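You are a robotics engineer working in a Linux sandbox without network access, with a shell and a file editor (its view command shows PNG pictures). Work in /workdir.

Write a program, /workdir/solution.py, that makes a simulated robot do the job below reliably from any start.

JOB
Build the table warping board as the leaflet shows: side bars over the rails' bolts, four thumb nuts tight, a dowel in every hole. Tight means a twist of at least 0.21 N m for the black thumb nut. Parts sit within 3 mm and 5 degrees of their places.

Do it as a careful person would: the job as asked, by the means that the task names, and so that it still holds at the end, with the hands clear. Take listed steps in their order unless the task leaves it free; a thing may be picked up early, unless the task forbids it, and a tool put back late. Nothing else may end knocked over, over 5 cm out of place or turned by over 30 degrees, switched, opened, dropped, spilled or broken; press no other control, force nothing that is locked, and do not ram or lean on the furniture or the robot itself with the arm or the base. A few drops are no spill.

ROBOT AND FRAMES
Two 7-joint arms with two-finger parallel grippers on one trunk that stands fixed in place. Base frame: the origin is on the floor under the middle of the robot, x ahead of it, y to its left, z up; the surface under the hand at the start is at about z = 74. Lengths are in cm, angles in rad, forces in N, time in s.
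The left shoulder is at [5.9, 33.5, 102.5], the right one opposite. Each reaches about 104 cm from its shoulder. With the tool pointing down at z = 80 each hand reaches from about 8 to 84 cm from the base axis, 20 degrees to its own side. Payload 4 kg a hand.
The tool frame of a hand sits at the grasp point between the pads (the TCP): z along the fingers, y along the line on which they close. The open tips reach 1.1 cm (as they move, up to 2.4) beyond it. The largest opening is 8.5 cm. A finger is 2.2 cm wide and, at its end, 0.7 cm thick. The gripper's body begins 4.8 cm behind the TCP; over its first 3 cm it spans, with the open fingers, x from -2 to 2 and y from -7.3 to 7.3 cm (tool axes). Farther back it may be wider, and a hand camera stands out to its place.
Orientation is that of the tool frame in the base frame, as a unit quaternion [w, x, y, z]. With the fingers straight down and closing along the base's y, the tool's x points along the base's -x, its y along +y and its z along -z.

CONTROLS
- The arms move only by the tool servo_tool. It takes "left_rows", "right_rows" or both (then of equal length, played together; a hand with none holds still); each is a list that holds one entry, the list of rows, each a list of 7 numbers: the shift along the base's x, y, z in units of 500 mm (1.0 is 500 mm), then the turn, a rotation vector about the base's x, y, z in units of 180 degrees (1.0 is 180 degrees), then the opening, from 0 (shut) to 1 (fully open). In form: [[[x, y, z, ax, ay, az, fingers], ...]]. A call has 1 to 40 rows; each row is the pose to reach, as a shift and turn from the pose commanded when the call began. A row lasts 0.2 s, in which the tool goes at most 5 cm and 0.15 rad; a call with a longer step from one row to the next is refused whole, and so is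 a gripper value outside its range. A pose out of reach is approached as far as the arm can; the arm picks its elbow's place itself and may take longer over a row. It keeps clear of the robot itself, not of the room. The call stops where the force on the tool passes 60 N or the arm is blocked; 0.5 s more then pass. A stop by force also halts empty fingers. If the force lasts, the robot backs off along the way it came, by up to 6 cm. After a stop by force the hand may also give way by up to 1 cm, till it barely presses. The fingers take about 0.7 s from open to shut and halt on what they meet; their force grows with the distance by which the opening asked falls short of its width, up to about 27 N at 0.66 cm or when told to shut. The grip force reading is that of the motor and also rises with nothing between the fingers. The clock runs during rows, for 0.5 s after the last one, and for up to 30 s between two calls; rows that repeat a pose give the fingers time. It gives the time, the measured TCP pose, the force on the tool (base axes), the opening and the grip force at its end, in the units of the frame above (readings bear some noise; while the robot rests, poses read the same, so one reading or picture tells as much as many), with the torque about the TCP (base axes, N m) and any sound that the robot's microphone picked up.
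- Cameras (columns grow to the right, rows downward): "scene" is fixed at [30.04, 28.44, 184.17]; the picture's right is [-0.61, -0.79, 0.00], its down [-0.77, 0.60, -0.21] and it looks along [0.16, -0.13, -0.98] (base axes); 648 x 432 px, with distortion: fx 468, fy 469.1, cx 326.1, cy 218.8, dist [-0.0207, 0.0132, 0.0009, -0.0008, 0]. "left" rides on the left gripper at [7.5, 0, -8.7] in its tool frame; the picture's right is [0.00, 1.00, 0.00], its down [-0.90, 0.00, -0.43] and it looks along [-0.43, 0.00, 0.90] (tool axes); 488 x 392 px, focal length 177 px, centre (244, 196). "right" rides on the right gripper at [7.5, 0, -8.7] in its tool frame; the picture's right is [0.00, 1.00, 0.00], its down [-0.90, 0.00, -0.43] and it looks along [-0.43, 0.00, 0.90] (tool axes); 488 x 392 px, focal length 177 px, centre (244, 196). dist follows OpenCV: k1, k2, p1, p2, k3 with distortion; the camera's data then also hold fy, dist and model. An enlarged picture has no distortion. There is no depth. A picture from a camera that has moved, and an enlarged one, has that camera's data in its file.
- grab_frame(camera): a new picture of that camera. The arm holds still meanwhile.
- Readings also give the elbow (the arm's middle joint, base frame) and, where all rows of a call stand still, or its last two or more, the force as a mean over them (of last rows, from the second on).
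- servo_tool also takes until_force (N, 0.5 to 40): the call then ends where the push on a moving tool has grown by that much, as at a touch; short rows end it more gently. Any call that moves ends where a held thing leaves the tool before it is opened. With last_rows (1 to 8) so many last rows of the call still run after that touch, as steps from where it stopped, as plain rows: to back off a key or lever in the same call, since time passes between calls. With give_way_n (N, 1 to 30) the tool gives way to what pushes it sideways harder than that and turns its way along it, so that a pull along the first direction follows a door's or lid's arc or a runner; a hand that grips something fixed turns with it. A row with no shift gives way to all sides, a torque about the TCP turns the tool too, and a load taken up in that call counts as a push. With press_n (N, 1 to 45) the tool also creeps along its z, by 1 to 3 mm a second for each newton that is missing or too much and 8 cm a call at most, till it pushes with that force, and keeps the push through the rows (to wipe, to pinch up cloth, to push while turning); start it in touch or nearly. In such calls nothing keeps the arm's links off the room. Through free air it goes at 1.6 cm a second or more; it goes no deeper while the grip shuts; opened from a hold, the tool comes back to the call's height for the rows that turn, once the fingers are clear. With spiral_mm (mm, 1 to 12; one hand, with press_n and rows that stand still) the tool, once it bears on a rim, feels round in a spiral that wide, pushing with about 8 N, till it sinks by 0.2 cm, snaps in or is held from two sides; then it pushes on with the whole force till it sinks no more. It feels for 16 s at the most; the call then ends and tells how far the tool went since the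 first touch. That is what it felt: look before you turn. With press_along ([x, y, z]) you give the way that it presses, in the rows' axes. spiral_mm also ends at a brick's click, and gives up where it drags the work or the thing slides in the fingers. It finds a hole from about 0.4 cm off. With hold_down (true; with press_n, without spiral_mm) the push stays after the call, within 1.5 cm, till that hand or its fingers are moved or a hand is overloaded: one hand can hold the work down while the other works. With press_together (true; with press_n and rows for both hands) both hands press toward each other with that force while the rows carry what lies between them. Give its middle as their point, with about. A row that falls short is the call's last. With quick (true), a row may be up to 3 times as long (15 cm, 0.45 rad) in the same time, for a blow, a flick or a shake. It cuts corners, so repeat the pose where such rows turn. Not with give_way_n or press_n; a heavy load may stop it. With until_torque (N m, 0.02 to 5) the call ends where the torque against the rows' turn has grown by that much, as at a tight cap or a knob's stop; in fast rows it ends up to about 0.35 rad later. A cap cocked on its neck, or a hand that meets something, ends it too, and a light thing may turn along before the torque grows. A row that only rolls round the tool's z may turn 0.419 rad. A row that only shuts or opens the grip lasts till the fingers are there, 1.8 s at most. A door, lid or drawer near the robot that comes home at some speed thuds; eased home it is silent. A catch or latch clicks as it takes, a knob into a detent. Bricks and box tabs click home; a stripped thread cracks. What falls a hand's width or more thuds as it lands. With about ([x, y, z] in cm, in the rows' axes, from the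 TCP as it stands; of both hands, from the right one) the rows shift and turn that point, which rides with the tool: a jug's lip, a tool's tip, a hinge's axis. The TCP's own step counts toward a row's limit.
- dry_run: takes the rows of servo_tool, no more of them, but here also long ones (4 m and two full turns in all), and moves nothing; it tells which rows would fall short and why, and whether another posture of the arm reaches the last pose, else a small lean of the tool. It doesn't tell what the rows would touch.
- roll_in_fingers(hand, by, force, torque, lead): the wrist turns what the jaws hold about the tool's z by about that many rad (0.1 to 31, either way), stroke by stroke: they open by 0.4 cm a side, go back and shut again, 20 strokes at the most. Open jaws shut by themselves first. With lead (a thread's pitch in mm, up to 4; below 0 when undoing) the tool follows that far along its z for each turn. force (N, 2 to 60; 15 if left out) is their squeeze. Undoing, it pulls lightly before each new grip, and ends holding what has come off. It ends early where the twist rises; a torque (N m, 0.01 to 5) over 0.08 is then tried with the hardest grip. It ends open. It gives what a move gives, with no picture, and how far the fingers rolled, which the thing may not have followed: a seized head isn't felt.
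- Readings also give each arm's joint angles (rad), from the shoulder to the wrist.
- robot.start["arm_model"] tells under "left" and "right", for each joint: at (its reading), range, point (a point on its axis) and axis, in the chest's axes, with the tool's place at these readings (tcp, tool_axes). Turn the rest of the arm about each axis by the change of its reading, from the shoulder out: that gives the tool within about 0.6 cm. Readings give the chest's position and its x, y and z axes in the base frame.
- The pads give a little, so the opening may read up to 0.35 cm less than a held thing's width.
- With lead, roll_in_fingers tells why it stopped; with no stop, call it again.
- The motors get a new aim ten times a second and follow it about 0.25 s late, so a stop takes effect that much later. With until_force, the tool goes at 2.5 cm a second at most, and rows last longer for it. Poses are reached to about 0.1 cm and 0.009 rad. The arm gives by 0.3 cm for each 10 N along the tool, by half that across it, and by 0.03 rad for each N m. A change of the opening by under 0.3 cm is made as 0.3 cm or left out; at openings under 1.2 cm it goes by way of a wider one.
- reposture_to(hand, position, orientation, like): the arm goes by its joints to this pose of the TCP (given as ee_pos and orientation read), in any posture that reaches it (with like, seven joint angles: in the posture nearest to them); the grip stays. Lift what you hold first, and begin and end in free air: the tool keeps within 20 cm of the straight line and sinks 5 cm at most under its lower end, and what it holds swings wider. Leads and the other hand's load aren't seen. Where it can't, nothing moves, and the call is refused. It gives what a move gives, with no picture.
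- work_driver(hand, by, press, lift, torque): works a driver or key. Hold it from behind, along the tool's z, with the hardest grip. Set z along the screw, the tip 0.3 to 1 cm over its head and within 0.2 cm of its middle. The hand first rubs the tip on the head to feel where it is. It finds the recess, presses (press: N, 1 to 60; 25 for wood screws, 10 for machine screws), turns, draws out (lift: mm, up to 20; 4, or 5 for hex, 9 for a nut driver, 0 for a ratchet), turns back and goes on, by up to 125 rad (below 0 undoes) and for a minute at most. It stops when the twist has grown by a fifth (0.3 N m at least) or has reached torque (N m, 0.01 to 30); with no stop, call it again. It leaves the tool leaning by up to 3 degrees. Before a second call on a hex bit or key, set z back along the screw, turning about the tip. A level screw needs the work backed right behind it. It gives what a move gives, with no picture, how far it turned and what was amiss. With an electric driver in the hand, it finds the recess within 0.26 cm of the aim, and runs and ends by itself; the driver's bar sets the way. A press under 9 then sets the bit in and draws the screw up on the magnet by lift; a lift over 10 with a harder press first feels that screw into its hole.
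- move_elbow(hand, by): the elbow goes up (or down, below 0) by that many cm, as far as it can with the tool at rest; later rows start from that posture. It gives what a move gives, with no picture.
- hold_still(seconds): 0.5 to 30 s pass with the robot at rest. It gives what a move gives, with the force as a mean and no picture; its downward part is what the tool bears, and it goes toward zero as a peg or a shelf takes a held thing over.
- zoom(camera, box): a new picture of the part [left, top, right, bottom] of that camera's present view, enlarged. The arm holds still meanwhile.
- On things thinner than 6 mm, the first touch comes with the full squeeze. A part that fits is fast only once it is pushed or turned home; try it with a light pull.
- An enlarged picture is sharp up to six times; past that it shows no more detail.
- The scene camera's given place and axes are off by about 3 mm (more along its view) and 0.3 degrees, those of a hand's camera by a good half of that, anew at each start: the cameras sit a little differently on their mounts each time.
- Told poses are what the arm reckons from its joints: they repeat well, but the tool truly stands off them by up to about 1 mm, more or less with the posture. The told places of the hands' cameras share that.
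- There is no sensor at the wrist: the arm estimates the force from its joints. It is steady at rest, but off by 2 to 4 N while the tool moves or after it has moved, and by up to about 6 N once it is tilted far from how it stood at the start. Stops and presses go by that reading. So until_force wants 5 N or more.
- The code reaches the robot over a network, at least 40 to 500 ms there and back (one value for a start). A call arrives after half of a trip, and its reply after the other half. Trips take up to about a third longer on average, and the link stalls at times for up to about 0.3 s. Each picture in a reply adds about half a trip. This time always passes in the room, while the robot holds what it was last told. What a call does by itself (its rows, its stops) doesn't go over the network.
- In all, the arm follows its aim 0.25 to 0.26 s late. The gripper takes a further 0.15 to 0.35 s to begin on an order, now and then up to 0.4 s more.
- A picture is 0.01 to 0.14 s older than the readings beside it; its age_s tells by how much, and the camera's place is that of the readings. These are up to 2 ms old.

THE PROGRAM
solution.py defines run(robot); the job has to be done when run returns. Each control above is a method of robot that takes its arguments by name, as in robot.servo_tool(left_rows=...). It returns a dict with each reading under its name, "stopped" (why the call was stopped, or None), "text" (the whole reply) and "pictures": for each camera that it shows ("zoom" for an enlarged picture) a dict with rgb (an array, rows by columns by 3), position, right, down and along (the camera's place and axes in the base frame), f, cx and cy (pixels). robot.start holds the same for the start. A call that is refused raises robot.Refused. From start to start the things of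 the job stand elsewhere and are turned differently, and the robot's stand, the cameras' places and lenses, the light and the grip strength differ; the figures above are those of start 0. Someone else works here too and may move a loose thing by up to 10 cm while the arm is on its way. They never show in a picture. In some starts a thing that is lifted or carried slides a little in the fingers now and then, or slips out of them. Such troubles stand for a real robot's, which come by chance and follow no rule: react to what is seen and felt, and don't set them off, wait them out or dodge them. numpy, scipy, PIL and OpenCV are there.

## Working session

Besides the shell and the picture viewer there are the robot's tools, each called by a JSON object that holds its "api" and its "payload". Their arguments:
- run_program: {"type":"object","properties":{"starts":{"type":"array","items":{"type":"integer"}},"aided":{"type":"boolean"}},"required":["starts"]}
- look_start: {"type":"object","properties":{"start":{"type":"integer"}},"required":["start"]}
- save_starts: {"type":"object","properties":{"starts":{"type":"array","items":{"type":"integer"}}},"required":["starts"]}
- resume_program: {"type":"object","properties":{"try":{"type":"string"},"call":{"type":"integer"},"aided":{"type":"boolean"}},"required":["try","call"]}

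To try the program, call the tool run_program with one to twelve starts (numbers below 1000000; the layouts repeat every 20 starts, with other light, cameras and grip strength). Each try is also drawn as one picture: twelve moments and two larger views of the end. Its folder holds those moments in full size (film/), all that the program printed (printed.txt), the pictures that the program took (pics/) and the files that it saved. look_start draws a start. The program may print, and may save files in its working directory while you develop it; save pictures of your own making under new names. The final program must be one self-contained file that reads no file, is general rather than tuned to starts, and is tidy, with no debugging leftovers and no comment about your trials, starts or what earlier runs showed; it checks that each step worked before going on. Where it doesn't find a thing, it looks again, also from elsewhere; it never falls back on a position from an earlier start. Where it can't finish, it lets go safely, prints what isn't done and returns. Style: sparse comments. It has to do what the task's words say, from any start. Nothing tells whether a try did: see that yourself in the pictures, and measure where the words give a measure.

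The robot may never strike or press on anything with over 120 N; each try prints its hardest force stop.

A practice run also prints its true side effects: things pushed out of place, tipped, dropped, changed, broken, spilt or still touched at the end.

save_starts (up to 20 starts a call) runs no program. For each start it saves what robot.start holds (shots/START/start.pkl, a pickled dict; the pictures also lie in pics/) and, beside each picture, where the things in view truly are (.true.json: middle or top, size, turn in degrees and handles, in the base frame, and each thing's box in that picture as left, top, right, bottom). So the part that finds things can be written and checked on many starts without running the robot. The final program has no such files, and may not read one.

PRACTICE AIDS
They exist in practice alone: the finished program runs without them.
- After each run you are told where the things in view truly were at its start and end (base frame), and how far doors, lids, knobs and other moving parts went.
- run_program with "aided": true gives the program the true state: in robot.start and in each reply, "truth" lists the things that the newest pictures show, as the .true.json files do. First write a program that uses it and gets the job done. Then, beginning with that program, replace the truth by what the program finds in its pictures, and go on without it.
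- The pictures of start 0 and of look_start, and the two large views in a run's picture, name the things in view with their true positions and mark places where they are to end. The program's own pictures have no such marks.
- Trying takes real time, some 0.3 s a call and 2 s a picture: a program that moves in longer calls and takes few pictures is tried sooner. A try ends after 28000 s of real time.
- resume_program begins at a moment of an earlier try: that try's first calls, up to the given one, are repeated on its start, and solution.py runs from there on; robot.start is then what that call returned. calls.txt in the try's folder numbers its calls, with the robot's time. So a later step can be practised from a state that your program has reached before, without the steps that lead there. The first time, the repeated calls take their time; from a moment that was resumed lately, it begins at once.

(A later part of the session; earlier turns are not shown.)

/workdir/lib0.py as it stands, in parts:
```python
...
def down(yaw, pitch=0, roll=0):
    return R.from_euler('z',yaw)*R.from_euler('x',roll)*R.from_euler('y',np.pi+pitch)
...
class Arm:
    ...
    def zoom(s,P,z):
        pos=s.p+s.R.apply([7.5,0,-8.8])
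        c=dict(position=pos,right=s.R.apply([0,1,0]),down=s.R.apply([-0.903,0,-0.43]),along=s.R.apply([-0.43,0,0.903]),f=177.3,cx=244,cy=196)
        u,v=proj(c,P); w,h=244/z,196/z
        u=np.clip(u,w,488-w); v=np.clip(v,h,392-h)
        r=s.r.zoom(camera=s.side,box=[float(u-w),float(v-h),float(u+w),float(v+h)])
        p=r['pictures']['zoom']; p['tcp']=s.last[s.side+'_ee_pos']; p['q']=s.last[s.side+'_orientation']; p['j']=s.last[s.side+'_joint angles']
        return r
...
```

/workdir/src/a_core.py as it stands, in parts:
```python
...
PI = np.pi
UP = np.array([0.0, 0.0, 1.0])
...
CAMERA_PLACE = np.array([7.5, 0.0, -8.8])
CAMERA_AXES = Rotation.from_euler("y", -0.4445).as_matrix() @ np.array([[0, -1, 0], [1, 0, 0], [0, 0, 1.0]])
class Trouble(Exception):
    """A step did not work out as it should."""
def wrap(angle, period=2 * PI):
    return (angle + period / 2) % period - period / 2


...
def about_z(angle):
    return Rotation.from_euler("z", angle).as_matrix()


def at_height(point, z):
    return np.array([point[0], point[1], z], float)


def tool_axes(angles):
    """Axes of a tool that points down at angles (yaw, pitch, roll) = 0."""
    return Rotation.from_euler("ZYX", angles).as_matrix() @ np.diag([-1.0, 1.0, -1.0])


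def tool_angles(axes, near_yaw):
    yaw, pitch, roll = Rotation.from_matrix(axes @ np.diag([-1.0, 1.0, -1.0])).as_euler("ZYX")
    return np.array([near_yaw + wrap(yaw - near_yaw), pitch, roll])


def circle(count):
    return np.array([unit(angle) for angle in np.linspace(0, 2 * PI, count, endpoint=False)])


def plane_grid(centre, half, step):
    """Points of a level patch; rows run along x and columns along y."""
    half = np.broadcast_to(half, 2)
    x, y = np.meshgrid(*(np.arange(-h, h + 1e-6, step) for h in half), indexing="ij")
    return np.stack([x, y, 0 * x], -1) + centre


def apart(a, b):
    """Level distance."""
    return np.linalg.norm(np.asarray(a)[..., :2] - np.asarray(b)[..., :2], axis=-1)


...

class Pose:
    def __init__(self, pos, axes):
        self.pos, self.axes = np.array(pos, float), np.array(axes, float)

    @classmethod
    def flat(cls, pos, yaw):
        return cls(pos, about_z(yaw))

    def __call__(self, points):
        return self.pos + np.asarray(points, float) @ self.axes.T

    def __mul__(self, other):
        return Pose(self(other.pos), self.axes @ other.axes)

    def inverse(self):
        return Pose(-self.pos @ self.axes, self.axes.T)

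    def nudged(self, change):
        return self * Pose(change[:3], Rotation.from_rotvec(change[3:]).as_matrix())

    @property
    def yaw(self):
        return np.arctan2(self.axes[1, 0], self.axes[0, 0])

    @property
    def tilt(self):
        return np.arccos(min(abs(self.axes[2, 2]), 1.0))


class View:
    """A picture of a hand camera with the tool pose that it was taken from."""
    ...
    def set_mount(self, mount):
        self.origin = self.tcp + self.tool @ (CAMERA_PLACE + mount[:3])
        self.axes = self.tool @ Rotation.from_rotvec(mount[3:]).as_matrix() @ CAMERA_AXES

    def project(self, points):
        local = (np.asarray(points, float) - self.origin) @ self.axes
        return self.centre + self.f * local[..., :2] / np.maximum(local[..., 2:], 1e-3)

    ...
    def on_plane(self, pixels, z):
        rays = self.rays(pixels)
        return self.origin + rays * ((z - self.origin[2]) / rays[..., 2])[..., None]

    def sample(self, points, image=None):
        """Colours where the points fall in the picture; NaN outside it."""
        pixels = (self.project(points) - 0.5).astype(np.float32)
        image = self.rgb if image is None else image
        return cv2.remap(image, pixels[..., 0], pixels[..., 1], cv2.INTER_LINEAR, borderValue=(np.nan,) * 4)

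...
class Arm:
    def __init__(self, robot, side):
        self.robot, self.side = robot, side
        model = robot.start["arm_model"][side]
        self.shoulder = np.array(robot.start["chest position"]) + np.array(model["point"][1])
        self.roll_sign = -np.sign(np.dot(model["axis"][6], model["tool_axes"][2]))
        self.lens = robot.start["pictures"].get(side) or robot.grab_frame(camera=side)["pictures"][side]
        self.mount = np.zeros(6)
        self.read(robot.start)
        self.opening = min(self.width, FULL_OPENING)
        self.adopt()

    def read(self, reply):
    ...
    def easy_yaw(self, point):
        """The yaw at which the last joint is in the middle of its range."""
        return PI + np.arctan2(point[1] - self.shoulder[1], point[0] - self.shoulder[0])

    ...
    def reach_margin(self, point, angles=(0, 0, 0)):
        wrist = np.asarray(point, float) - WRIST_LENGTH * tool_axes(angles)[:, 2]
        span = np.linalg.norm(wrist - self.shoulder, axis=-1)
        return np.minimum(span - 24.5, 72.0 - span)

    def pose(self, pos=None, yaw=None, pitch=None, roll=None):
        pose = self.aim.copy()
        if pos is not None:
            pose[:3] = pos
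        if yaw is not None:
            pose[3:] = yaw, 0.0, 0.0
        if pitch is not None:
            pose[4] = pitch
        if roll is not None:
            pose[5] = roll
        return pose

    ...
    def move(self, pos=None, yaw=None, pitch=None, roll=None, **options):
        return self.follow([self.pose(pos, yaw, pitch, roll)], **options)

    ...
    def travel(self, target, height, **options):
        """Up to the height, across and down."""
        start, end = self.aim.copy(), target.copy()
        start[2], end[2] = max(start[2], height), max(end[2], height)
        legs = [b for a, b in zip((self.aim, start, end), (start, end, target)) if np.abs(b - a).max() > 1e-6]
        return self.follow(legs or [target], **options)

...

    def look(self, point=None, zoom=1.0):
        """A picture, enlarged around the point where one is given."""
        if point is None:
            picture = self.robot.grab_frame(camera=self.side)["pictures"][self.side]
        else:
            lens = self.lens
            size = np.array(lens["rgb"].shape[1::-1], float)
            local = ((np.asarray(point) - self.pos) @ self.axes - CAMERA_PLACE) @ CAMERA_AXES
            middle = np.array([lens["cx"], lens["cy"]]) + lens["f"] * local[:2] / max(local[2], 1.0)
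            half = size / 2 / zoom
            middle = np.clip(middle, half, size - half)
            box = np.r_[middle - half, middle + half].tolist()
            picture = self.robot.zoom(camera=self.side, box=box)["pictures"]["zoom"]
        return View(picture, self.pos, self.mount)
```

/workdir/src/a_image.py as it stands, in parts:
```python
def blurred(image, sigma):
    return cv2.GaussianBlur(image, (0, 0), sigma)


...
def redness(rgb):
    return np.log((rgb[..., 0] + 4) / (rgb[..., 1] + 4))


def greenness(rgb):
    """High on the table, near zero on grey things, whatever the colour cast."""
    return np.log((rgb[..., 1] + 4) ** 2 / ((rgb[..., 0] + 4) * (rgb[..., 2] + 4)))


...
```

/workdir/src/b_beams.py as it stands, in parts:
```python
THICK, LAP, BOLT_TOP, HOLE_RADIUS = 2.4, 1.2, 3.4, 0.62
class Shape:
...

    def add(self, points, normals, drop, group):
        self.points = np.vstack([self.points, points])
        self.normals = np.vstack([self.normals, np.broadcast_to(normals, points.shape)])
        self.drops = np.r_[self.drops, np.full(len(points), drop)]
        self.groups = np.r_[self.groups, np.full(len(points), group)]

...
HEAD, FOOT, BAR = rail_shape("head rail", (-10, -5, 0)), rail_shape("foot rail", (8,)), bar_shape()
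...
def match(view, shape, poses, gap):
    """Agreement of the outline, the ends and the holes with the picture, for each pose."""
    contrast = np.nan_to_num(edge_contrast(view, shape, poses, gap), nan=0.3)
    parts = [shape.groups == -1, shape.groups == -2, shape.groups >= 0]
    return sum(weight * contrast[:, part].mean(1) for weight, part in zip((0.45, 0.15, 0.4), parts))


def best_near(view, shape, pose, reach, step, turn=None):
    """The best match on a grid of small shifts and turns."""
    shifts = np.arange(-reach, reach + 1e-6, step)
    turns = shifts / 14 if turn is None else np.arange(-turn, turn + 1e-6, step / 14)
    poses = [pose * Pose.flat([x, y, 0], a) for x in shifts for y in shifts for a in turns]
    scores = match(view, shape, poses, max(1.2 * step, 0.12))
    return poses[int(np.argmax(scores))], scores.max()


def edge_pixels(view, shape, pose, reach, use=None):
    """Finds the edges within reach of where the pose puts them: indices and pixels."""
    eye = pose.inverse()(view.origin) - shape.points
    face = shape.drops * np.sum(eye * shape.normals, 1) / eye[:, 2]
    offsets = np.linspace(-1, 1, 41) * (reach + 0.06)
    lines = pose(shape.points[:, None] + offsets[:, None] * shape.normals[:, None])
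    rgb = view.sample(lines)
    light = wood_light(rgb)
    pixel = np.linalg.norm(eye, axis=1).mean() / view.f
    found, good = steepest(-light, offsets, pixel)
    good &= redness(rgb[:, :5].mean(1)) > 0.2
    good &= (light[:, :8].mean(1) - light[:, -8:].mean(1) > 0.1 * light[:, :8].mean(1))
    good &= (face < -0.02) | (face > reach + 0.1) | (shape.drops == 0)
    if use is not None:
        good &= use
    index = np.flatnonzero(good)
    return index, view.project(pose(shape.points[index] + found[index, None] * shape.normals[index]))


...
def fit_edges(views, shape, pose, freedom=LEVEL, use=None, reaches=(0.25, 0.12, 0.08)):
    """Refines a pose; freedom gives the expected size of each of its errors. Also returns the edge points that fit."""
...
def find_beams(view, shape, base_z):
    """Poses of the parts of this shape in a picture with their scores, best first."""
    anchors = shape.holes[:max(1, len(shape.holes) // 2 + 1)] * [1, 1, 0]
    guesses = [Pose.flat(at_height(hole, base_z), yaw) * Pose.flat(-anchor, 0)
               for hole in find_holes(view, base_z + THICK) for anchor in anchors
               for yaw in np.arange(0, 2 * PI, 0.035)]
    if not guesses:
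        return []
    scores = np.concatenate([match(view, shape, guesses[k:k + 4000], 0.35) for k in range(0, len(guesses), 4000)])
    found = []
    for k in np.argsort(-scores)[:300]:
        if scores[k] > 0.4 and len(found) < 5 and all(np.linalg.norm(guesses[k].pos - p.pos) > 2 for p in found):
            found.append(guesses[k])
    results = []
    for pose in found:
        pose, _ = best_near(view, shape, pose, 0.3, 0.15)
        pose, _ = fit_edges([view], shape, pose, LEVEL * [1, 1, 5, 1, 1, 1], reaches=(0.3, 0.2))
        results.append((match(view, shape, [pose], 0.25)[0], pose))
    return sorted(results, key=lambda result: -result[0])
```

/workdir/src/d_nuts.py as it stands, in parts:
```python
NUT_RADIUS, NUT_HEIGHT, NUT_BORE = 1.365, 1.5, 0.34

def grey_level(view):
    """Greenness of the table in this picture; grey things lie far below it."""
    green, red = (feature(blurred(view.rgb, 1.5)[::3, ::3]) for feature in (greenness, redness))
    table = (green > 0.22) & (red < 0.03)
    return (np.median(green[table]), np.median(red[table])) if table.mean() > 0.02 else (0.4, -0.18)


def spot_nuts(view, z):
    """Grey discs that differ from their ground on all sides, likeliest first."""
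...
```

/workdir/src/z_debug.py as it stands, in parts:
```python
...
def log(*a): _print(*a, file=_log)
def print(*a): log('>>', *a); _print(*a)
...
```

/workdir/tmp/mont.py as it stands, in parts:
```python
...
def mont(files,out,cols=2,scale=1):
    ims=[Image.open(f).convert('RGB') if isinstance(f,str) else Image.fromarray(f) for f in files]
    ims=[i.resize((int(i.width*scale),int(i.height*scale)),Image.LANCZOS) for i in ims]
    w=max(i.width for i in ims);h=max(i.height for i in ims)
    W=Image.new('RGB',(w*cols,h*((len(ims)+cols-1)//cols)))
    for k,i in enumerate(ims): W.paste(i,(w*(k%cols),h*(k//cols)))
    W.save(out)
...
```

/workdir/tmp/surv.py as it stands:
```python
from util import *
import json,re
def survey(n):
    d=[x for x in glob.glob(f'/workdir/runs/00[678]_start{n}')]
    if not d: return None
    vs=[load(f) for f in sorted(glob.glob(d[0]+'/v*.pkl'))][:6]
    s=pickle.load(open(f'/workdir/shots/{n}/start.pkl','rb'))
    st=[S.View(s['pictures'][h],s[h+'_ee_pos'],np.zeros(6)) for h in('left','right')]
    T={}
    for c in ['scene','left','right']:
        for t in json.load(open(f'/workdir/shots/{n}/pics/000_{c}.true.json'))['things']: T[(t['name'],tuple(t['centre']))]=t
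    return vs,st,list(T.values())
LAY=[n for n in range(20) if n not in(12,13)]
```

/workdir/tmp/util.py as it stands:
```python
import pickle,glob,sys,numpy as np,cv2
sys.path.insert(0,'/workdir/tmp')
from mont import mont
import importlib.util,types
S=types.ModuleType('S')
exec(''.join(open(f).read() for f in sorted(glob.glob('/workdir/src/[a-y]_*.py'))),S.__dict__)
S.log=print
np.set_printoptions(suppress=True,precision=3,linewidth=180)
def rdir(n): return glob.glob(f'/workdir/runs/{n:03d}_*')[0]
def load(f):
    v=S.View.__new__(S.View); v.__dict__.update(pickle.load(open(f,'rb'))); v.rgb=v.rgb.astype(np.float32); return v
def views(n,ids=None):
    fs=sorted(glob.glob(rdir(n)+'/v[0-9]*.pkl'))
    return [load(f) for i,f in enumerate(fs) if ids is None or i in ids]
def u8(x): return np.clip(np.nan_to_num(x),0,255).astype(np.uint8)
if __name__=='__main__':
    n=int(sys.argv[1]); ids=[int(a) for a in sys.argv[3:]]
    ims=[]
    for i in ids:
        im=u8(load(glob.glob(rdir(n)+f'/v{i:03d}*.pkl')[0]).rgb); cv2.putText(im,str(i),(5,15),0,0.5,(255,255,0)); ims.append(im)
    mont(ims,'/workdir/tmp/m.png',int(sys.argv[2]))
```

View /workdir/tmp/m.png

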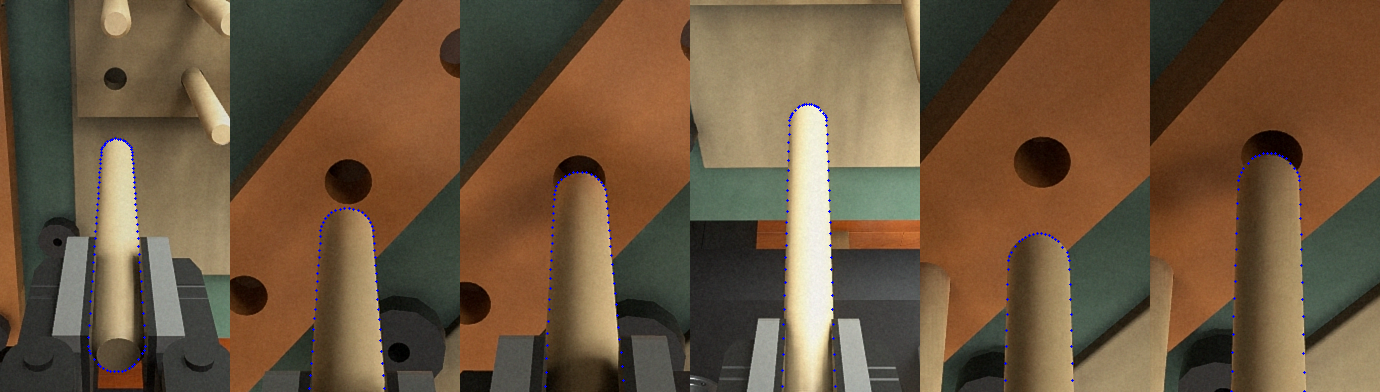

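```bash
cd /workdir && python3 - <<'EOF'
s=open('src/a_core.py').read()
i=s.index('    def look(self')
s=s[:i]+'''    def go(self, target, height=0.0, **options):
        if not self.travel(target, height, **options):
            raise Trouble(f"the {self.side} hand did not get where it should ({self.reply['stopped'] or 'out of reach'})")

    def lower(self, z, speed=1.5, force=6):
        """Goes down to a height unless a touch stops it twice in one place; gives the way that is left."""
        for _ in range(4):
            before = self.pos[2]
            if self.move(at_height(self.aim, z), speed=speed, until_force=force) or before - self.pos[2] < 0.12:
                break
        return self.pos[2] - z

    def check_hold(self, width, name):
        if abs(self.width - width) > 0.4:
            raise Trouble(f"the {name} is not in the fingers")

    def viewpoint(self, point, distance, yaw=None, ahead=1.5):
        """The most upright pose within reach that has the point in plain view, that far beyond the TCP."""
        yaw = self.easy_yaw(point) if yaw is None else yaw
        poses = [facing(point, distance, (yaw, pitch, 0), ahead) for pitch in (0, 0.15, -0.15, 0.3, -0.3, 0.45, 0.6)]
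        return max(poses, key=lambda pose: min(self.reach_margin(pose[:3], pose[3:]), 0.5))

    def look(self, points=None, margin=0.0):
        """A picture, enlarged around the points where they are given."""
        if points is None:
            return View(self.robot.grab_frame(camera=self.side)["pictures"][self.side], self.pos, self.mount)
        points = (np.reshape(points, (-1, 1, 3)) + margin * circle(8)).reshape(-1, 3)
        local = (self.hand.inverse()(points) - CAMERA_PLACE) @ CAMERA_AXES
        pixels = [self.lens["cx"], self.lens["cy"]] + self.lens["f"] * local[:, :2] / np.maximum(local[:, 2:], 1.0)
        half = np.array(self.lens["rgb"].shape[1::-1]) / 2
        low, high = np.clip(pixels.min(0), 0, 2 * half), np.clip(pixels.max(0), 0, 2 * half)
        size = half * np.clip(np.max((high - low) / (2 * half)), 1 / 6, 0.99)
        middle = np.clip((low + high) / 2, size, 2 * half - size)
        reply = self.robot.zoom(camera=self.side, box=np.r_[middle - size, middle + size].tolist())
        return View(reply["pictures"]["zoom"], self.pos, self.mount)
'''
s=s.replace('''class Pose:''','''def facing(point, distance, angles, ahead=1.5):
    """The tool pose that has the point that far beyond the TCP and a little toward the camera."""
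    return np.r_[point - tool_axes(angles) @ [ahead, 0, distance], angles]


class Pose:''')
s=s.replace('''    def pose(self, pos=None''','''    def pose_for(self, goal, held):
        """The pose that brings a held thing to its goal, with the yaw that is nearest to the present one."""
        hand = goal * held.inverse()
        return np.r_[hand.pos, tool_angles(hand.axes, self.aim[3])]

    def pose(self, pos=None''')
s=s.replace("        self.roll_sign","        self.calibrated = False\n        self.roll_sign",1)
open('src/a_core.py','w').write(s)

b=open('src/b_beams.py').read()
b=b.replace('''    def add(self, points''','''    @property
    def corners(self):
        return np.array([[x * self.length / 2, y, THICK] for x in (-1, 1) for y in (-2, 2)])

    def spine(self, pitch=1.0):
        return np.array([[x, 0, THICK] for x in np.arange(2 - self.length / 2, self.length / 2 - 1.9, pitch)])

    def add(self, points''')
i=b.index('def best_near'); j=b.index('def edge_pixels')
b=b[:i]+'''def best_of(view, shape, poses, gap):
    scores = np.concatenate([match(view, shape, poses[k:k + 4000], gap) for k in range(0, len(poses), 4000)])
    return poses[int(np.argmax(scores))]


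def best_near(view, shape, pose, reach=0.6, step=0.15):
    """The best match on a grid of small shifts and turns."""
    shifts = np.arange(-reach, reach + 1e-6, step)
    poses = [pose * Pose.flat([x, y, 0], a / 14) for x, y, a in itertools.product(shifts, repeat=3)]
    return best_of(view, shape, poses, 1.2 * step)


'''+b[j:]
b=b.replace("pose, _ = best_near(view, shape, pose, 0.3, 0.15)","pose = best_near(view, shape, pose, 0.3)")
b+='''

def fit_held_beam(view, shape, pose):
    """The pose of a beam in the fingers, where it may have slid or swung."""
    pivot = Pose.flat([0, 0, THICK - 0.8], 0)
    for steps in ([0], np.arange(-5, 6)):
        trials = [(pose * pivot).nudged([0.2 * x, 0, -0.15 * z, 0, 0.025 * swing, 0]) * pivot.inverse()
                  for x, z, swing in itertools.product(steps, repeat=3)]
        found, inliers = fit_edges([view], shape, best_of(view, shape, trials, 0.15),
                                   np.array([0.3, 0.1, 0.3, 0.004, 0.04, 0.01]), reaches=(0.2, 0.1, 0.06))
        local = (found(shape.points) - view.tcp) @ view.tool
        shown = (local[:, 0] > 1.3) & (local[:, 0] < 9.8)
        log("held", inliers[shown].mean(), (pose.inverse() * found).pos, found.tilt)
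        if inliers[shown].mean() > 0.8:
            return found
    if inliers[shown].mean() < 0.5:
        raise Trouble(f"the {shape.name} cannot be made out in the fingers")
    return found
'''
open('src/b_beams.py','w').write(b)
EOF
cat > src/c_calib.py <<'EOF'


def calibrate(arm, bar, height):
    """Finds how the camera sits on the hand by looking at a side bar from several sides."""
    middle = bar([0, 0, THICK])
    easy = arm.easy_yaw(middle)
    views, marks = [], []
    for distance, turn, pitch, roll in ((24, 0, 0, 0), (16, 0, -0.35, 0), (16, 0, 0.35, 0), (14, 1.5, 0, 0),
                                        (17, 0.7, 0, 0.3), (17, -0.7, 0, -0.3), (14, -1.5, 0, 0)):
        target = facing(middle, distance, (easy + turn, pitch, roll))
        if arm.reach_margin(target[:3], target[3:]) < 0 or not arm.travel(target, height):
            continue
        view = arm.look(bar(BAR.holes), 4.0)
        pose, inliers = fit_edges([view], BAR, best_near(view, BAR, bar), np.array([1, 1, 0.5, 0.02, 0.02, 0.1]))
        marks += [(view, hole, view.project(pose(hole)))
                  for k, hole in enumerate(BAR.holes) if inliers[BAR.groups == k].mean() > 0.6]
        views.append(view)
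    if len({id(view) for view, _, _ in marks}) < max(4, len(views) - 1):
        raise Trouble("the camera could not be checked against a side bar")

    def errors(values):
        pose = bar.nudged(np.r_[values[6:9], 0, 0, values[9]])
        for view in views:
            view.set_mount(values[:6])
        misses = [view.on_plane(pixel, pose(hole)[2]) - pose(hole) for view, hole, pixel in marks]
        return np.r_[np.array(misses)[:, :2].ravel() / 0.05, values[:3] / 0.18, values[3:6] / 0.004]

    fit = least_squares(errors, np.zeros(10), loss="soft_l1")
    log("calib", len(marks), fit.x, fit.fun[:-6].std() * 0.05)
    if np.percentile(np.abs(fit.fun), 90) > 3:
        raise Trouble("the side bar moved while the camera was checked")
    arm.mount, arm.calibrated = fit.x[:6], True
EOF
cat > src/f_plan.py <<'EOF'


# Places in the frame of the head rail; the bolts are listed in the order in which they get their nuts.
FOOT_PLACE = Pose.flat([0, -24, 0], 0)
BAR_PLACES = {"right": Pose.flat([16, -12, 0], PI / 2), "left": Pose.flat([-16, -12, 0], PI / 2)}
BOLTS = (("head", "right"), ("foot", "right"), ("head", "left"), ("foot", "left"))
BOARD = 0.6


def bolt_place(rail, bar):
    return np.array([16.0 if bar == "right" else -16.0, 0.0 if rail == "head" else -24.0, THICK])


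class Ground:
    """Where the table has been seen bare."""
    STEP = 0.25

    def __init__(self, z):
        self.grid = plane_grid([50, 10, z], (45, 75), self.STEP)
        self.bare = np.zeros(self.grid.shape[:2], bool)

    def add(self, view):
        green, red = table_colour(view)
        rgb = view.sample(self.grid, blurred(view.rgb, 0.8))
        near = np.linalg.norm(self.grid - view.origin, axis=-1) < 70
        table = near & (greenness(rgb) > 0.55 * green) & (redness(rgb) < min(red + 0.17, 0.06))
        self.bare |= ndimage.binary_opening(table, iterations=2)

    def room(self, lifted, blocked):
        """Distance from each cell to what is not bare (below zero inside), once the lifted beams are away."""
        bare = self.bare.copy()
        for shape, pose in lifted:
            local = np.abs(pose.inverse()(self.grid))
            bare |= (local[..., 0] < shape.length / 2 + 1.0) & (local[..., 1] < 3.6)
        specks, count = ndimage.label(~bare)
        bare |= np.isin(specks, np.flatnonzero(np.bincount(specks.ravel(), minlength=count) < 30))
        for point in blocked:
            bare &= apart(self.grid, point) > NUT_RADIUS
        return self.STEP * (ndimage.distance_transform_edt(bare) - ndimage.distance_transform_edt(~bare))

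    def at(self, image, points):
        cells = np.round((points[..., :2] - self.grid[0, 0, :2]) / self.STEP).astype(int)
        return image[np.clip(cells[..., 0], 0, image.shape[0] - 1), np.clip(cells[..., 1], 0, image.shape[1] - 1)]


def choose_site(ground, room, head, dowels, arms):
    """The pose of the head rail that leaves most room around the board and has all bolts within reach."""
    lines = (([-18, 0], [18, 0], 4.0), ([-16, -24], [16, -24], 3.0), ([16, -24], [16, 0], 2.8),
             ([-16, -24], [-16, 0], 2.7), ([-17.5, -25.5], [17.5, -25.5], 1.2), ([17.5, -25.5], [17.5, 1.5], 1.2),
             ([-17.5, -25.5], [-17.5, 1.5], 1.2), ([16, -14], [16, -10], 4.2))
    lines = (([-16, 0], [16, 0], 4.0),) + lines[1:]
    spots = np.vstack([np.linspace([*a, 0], [*b, 0], 17) for a, b, _ in lines])
    needs = np.repeat([need for _, _, need in lines], 17)
    bolts = np.array([bolt_place(*bolt) for bolt in BOLTS])
    handles = np.array([[0, 0, 0], FOOT_PLACE.pos] + [place.pos for place in BAR_PLACES.values()])

    def spare(places, yaw):
        def world(points):
            return places[:, None] + points @ about_z(yaw).T

        margins = [(ground.at(room, world(spots)) - needs).min(1),
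                   np.max([arm.reach_margin(world(bolts) + 2.7 * UP) for arm in arms], 0).min(1),
                   arms[0].reach_margin(world(handles) + 3 * UP).min(1)]
        if len(dowels):
            margins.append(apart(world(np.vstack([bolts, handles]))[:, :, None], dowels).min((1, 2)) - 7.8)
        return np.min(margins, 0)

    if spare(head.pos[None], head.yaw)[0] > 0.6 and abs(wrap(head.yaw + PI / 2)) < 0.4 and head.tilt < 0.015:
        return Pose.flat(head.pos, head.yaw), 0.6
    places = plane_grid([55, 15, ground.grid[0, 0, 2]], (15, 22), 0.5).reshape(-1, 3)
    options = []
    for yaw in np.linspace(-0.3, 0.3, 21) - PI / 2:
        margin = spare(places, yaw)
        worth = np.minimum(margin, 1.5) - 0.02 * apart(places, head.pos) - abs(yaw + PI / 2)
        options.append((worth.max(), Pose.flat(places[worth.argmax()], yaw), margin[worth.argmax()]))
    return max(options, key=lambda option: option[0])[1:]


def hand_skin(opening):
    """Points on the fingers, knuckles, body and camera, from the middle of the fingertips."""
    jaw = opening / 2
    boxes = [(-1.1, 1.1, jaw, jaw + 0.7, 0, 0), (-1.1, 1.1, jaw, jaw + 1.35, 0.65, 2.8),
             (-1.4, 1.4, jaw, jaw + 3.2, 3.9, 4.7), (-2, 2, 0, jaw + 4, 5.5, 6.4), (-2, 2, 0, 7.0, 7.2, 11),
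             (-5.5, -3, 0, 1.7, 10.3, 14), (6.3, 9.9, 0, 1.6, 10.4, 13), (-3.8, 3.8, 0, 3.8, 11.9, 18)]
    points = []
    for x0, x1, y0, y1, low, high in boxes:
        spans = [np.linspace(a, b, int((b - a) / step) + 2) for a, b, step in ((x0, x1, 1), (y0, y1, 1), (low, high, 2))]
        points += [(x, side * y, -h) for x, y, h in itertools.product(*spans) for side in (-1, 1)
                   if x in (x0, x1) or y in (y0, y1) or h == low]
    return np.unique(points, axis=0)


def clearance(skin, tips, angles, obstacles):
    """Level gap between the hand and upright cylinders (x, y, radius, top) as it comes straight down."""
    points = tips + skin @ tool_axes(angles).T
    obstacles = obstacles[apart(obstacles, tips) < 20]
    points = points[points[:, 2] < obstacles[:, 3].max(initial=0) + 0.4]
    gaps = apart(points[:, None], obstacles) - obstacles[:, 2]
    return np.where(points[:, None, 2] < obstacles[:, 3] + 0.4, gaps, np.inf).min(initial=5.0)


def cylinders(tops, radius):
    tops = np.reshape(tops, (-1, 3))
    return np.c_[tops[:, :2], np.full(len(tops), radius), tops[:, 2]]
EOF
sed -i 's/^def grey_level(view):/def table_colour(view):/; s/"""Greenness of the table in this picture; grey things lie far below it."""/"""Greenness and redness of the table in this picture."""/' src/d_nuts.py
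cat > tmp/a8.py <<'EOF'
from surv import *
import time
class A(S.Arm):
    def __init__(s,y): s.shoulder=np.array([5.9,y,102.5])
arms=[A(33.5),A(-33.5)]
ims=[]
for n in LAY:
    vs,st,T=survey(n); t0=time.time()
    g=S.Ground(74)
    for v in vs+st: g.add(v)
    h=[t for t in T if t['name']=='head rail'][0]; H=S.Pose.flat([*h['centre'][:2],74],np.radians(h['yaw']))
    D=np.array([t['centre'] for t in T if t['name']=='birch dowel'])
    P,sc=S.spot_nuts(vs[2],75.8)
    room=g.room([(S.HEAD,H)],P[sc>1])
    site,m=S.choose_site(g,room,H,D,arms)
    print(n,H.pos[:2],h['yaw'],'->',site.pos[:2],np.degrees(site.yaw).round(),round(m,2),round(time.time()-t0,1))
    im=np.dstack([u8(np.clip(room,0,4)*50+(room>0)*55)]*3).copy()
    c=(site([[-18,2,0],[18,2,0],[18,-26,0],[-18,-26,0]])[:,:2]-g.grid[0,0,:2])/.25
    cv2.polylines(im,[c[:,::-1].astype(np.int32)],True,(255,0,0),1)
    ims.append(np.ascontiguousarray(im[::-1,::-1][60:330,70:470]))
mont(ims,'m.png',5)
EOF
cd tmp; python3 a8.py
```

```text
0 [59.4 15.5] -90.0 -> [59.4 15.5] -90.0 0.6 0.4
1 [49.5  9.5] -102.0 -> [49.5 10. ] -90.0 1.95 1.4
2 [49.5 16.9] -94.0 -> [55. 20.] -90.0 1.84 1.2
3 [57.4 15.7] -108.0 -> [57.5 15.5] -90.0 1.74 1.3
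4 [57.4 14.1] 79.0 -> [57.  14.5] -90.0 1.52 1.4
5 [50.3 19.8] -83.0 -> [53.5 23. ] -92.0 1.51 1.3
6 [54.9  7.1] -84.0 -> [55.   9.5] -90.0 1.52 1.1
7 [52.  11.7] -121.0 -> [56.5 10.5] -90.0 1.5 1.2
8 [50.  22.9] -89.0 -> [54. 25.] -90.0 1.49 1.2
9 [59.5 11. ] -115.0 -> [60.  14.5] -90.0 1.5 1.1
10 [50.3 15.7] -86.0 -> [50.3 15.7] -86.0 0.6 0.3
11 [50.  16.6] -91.0 -> [55. 20.] -90.0 1.71 1.1
14 [54.8 25.5] -87.0 -> [54.8 25.5] -87.0 0.6 0.3
15 [49.1 22.1] -93.0 -> [54. 24.] -90.0 1.59 1.2
16 [49.3 16.8] -88.0 -> [49.3 16.8] -88.0 0.6 0.3
17 [54.6 21.9] -89.0 -> [54.6 21.9] -89.0 0.6 0.3
18 [60.  27.5] -83.0 -> [60.  27.5] -83.0 0.6 0.3
19 [48.2 20.1] 88.0 -> [54.5 21.5] -90.0 1.56 1.2
```

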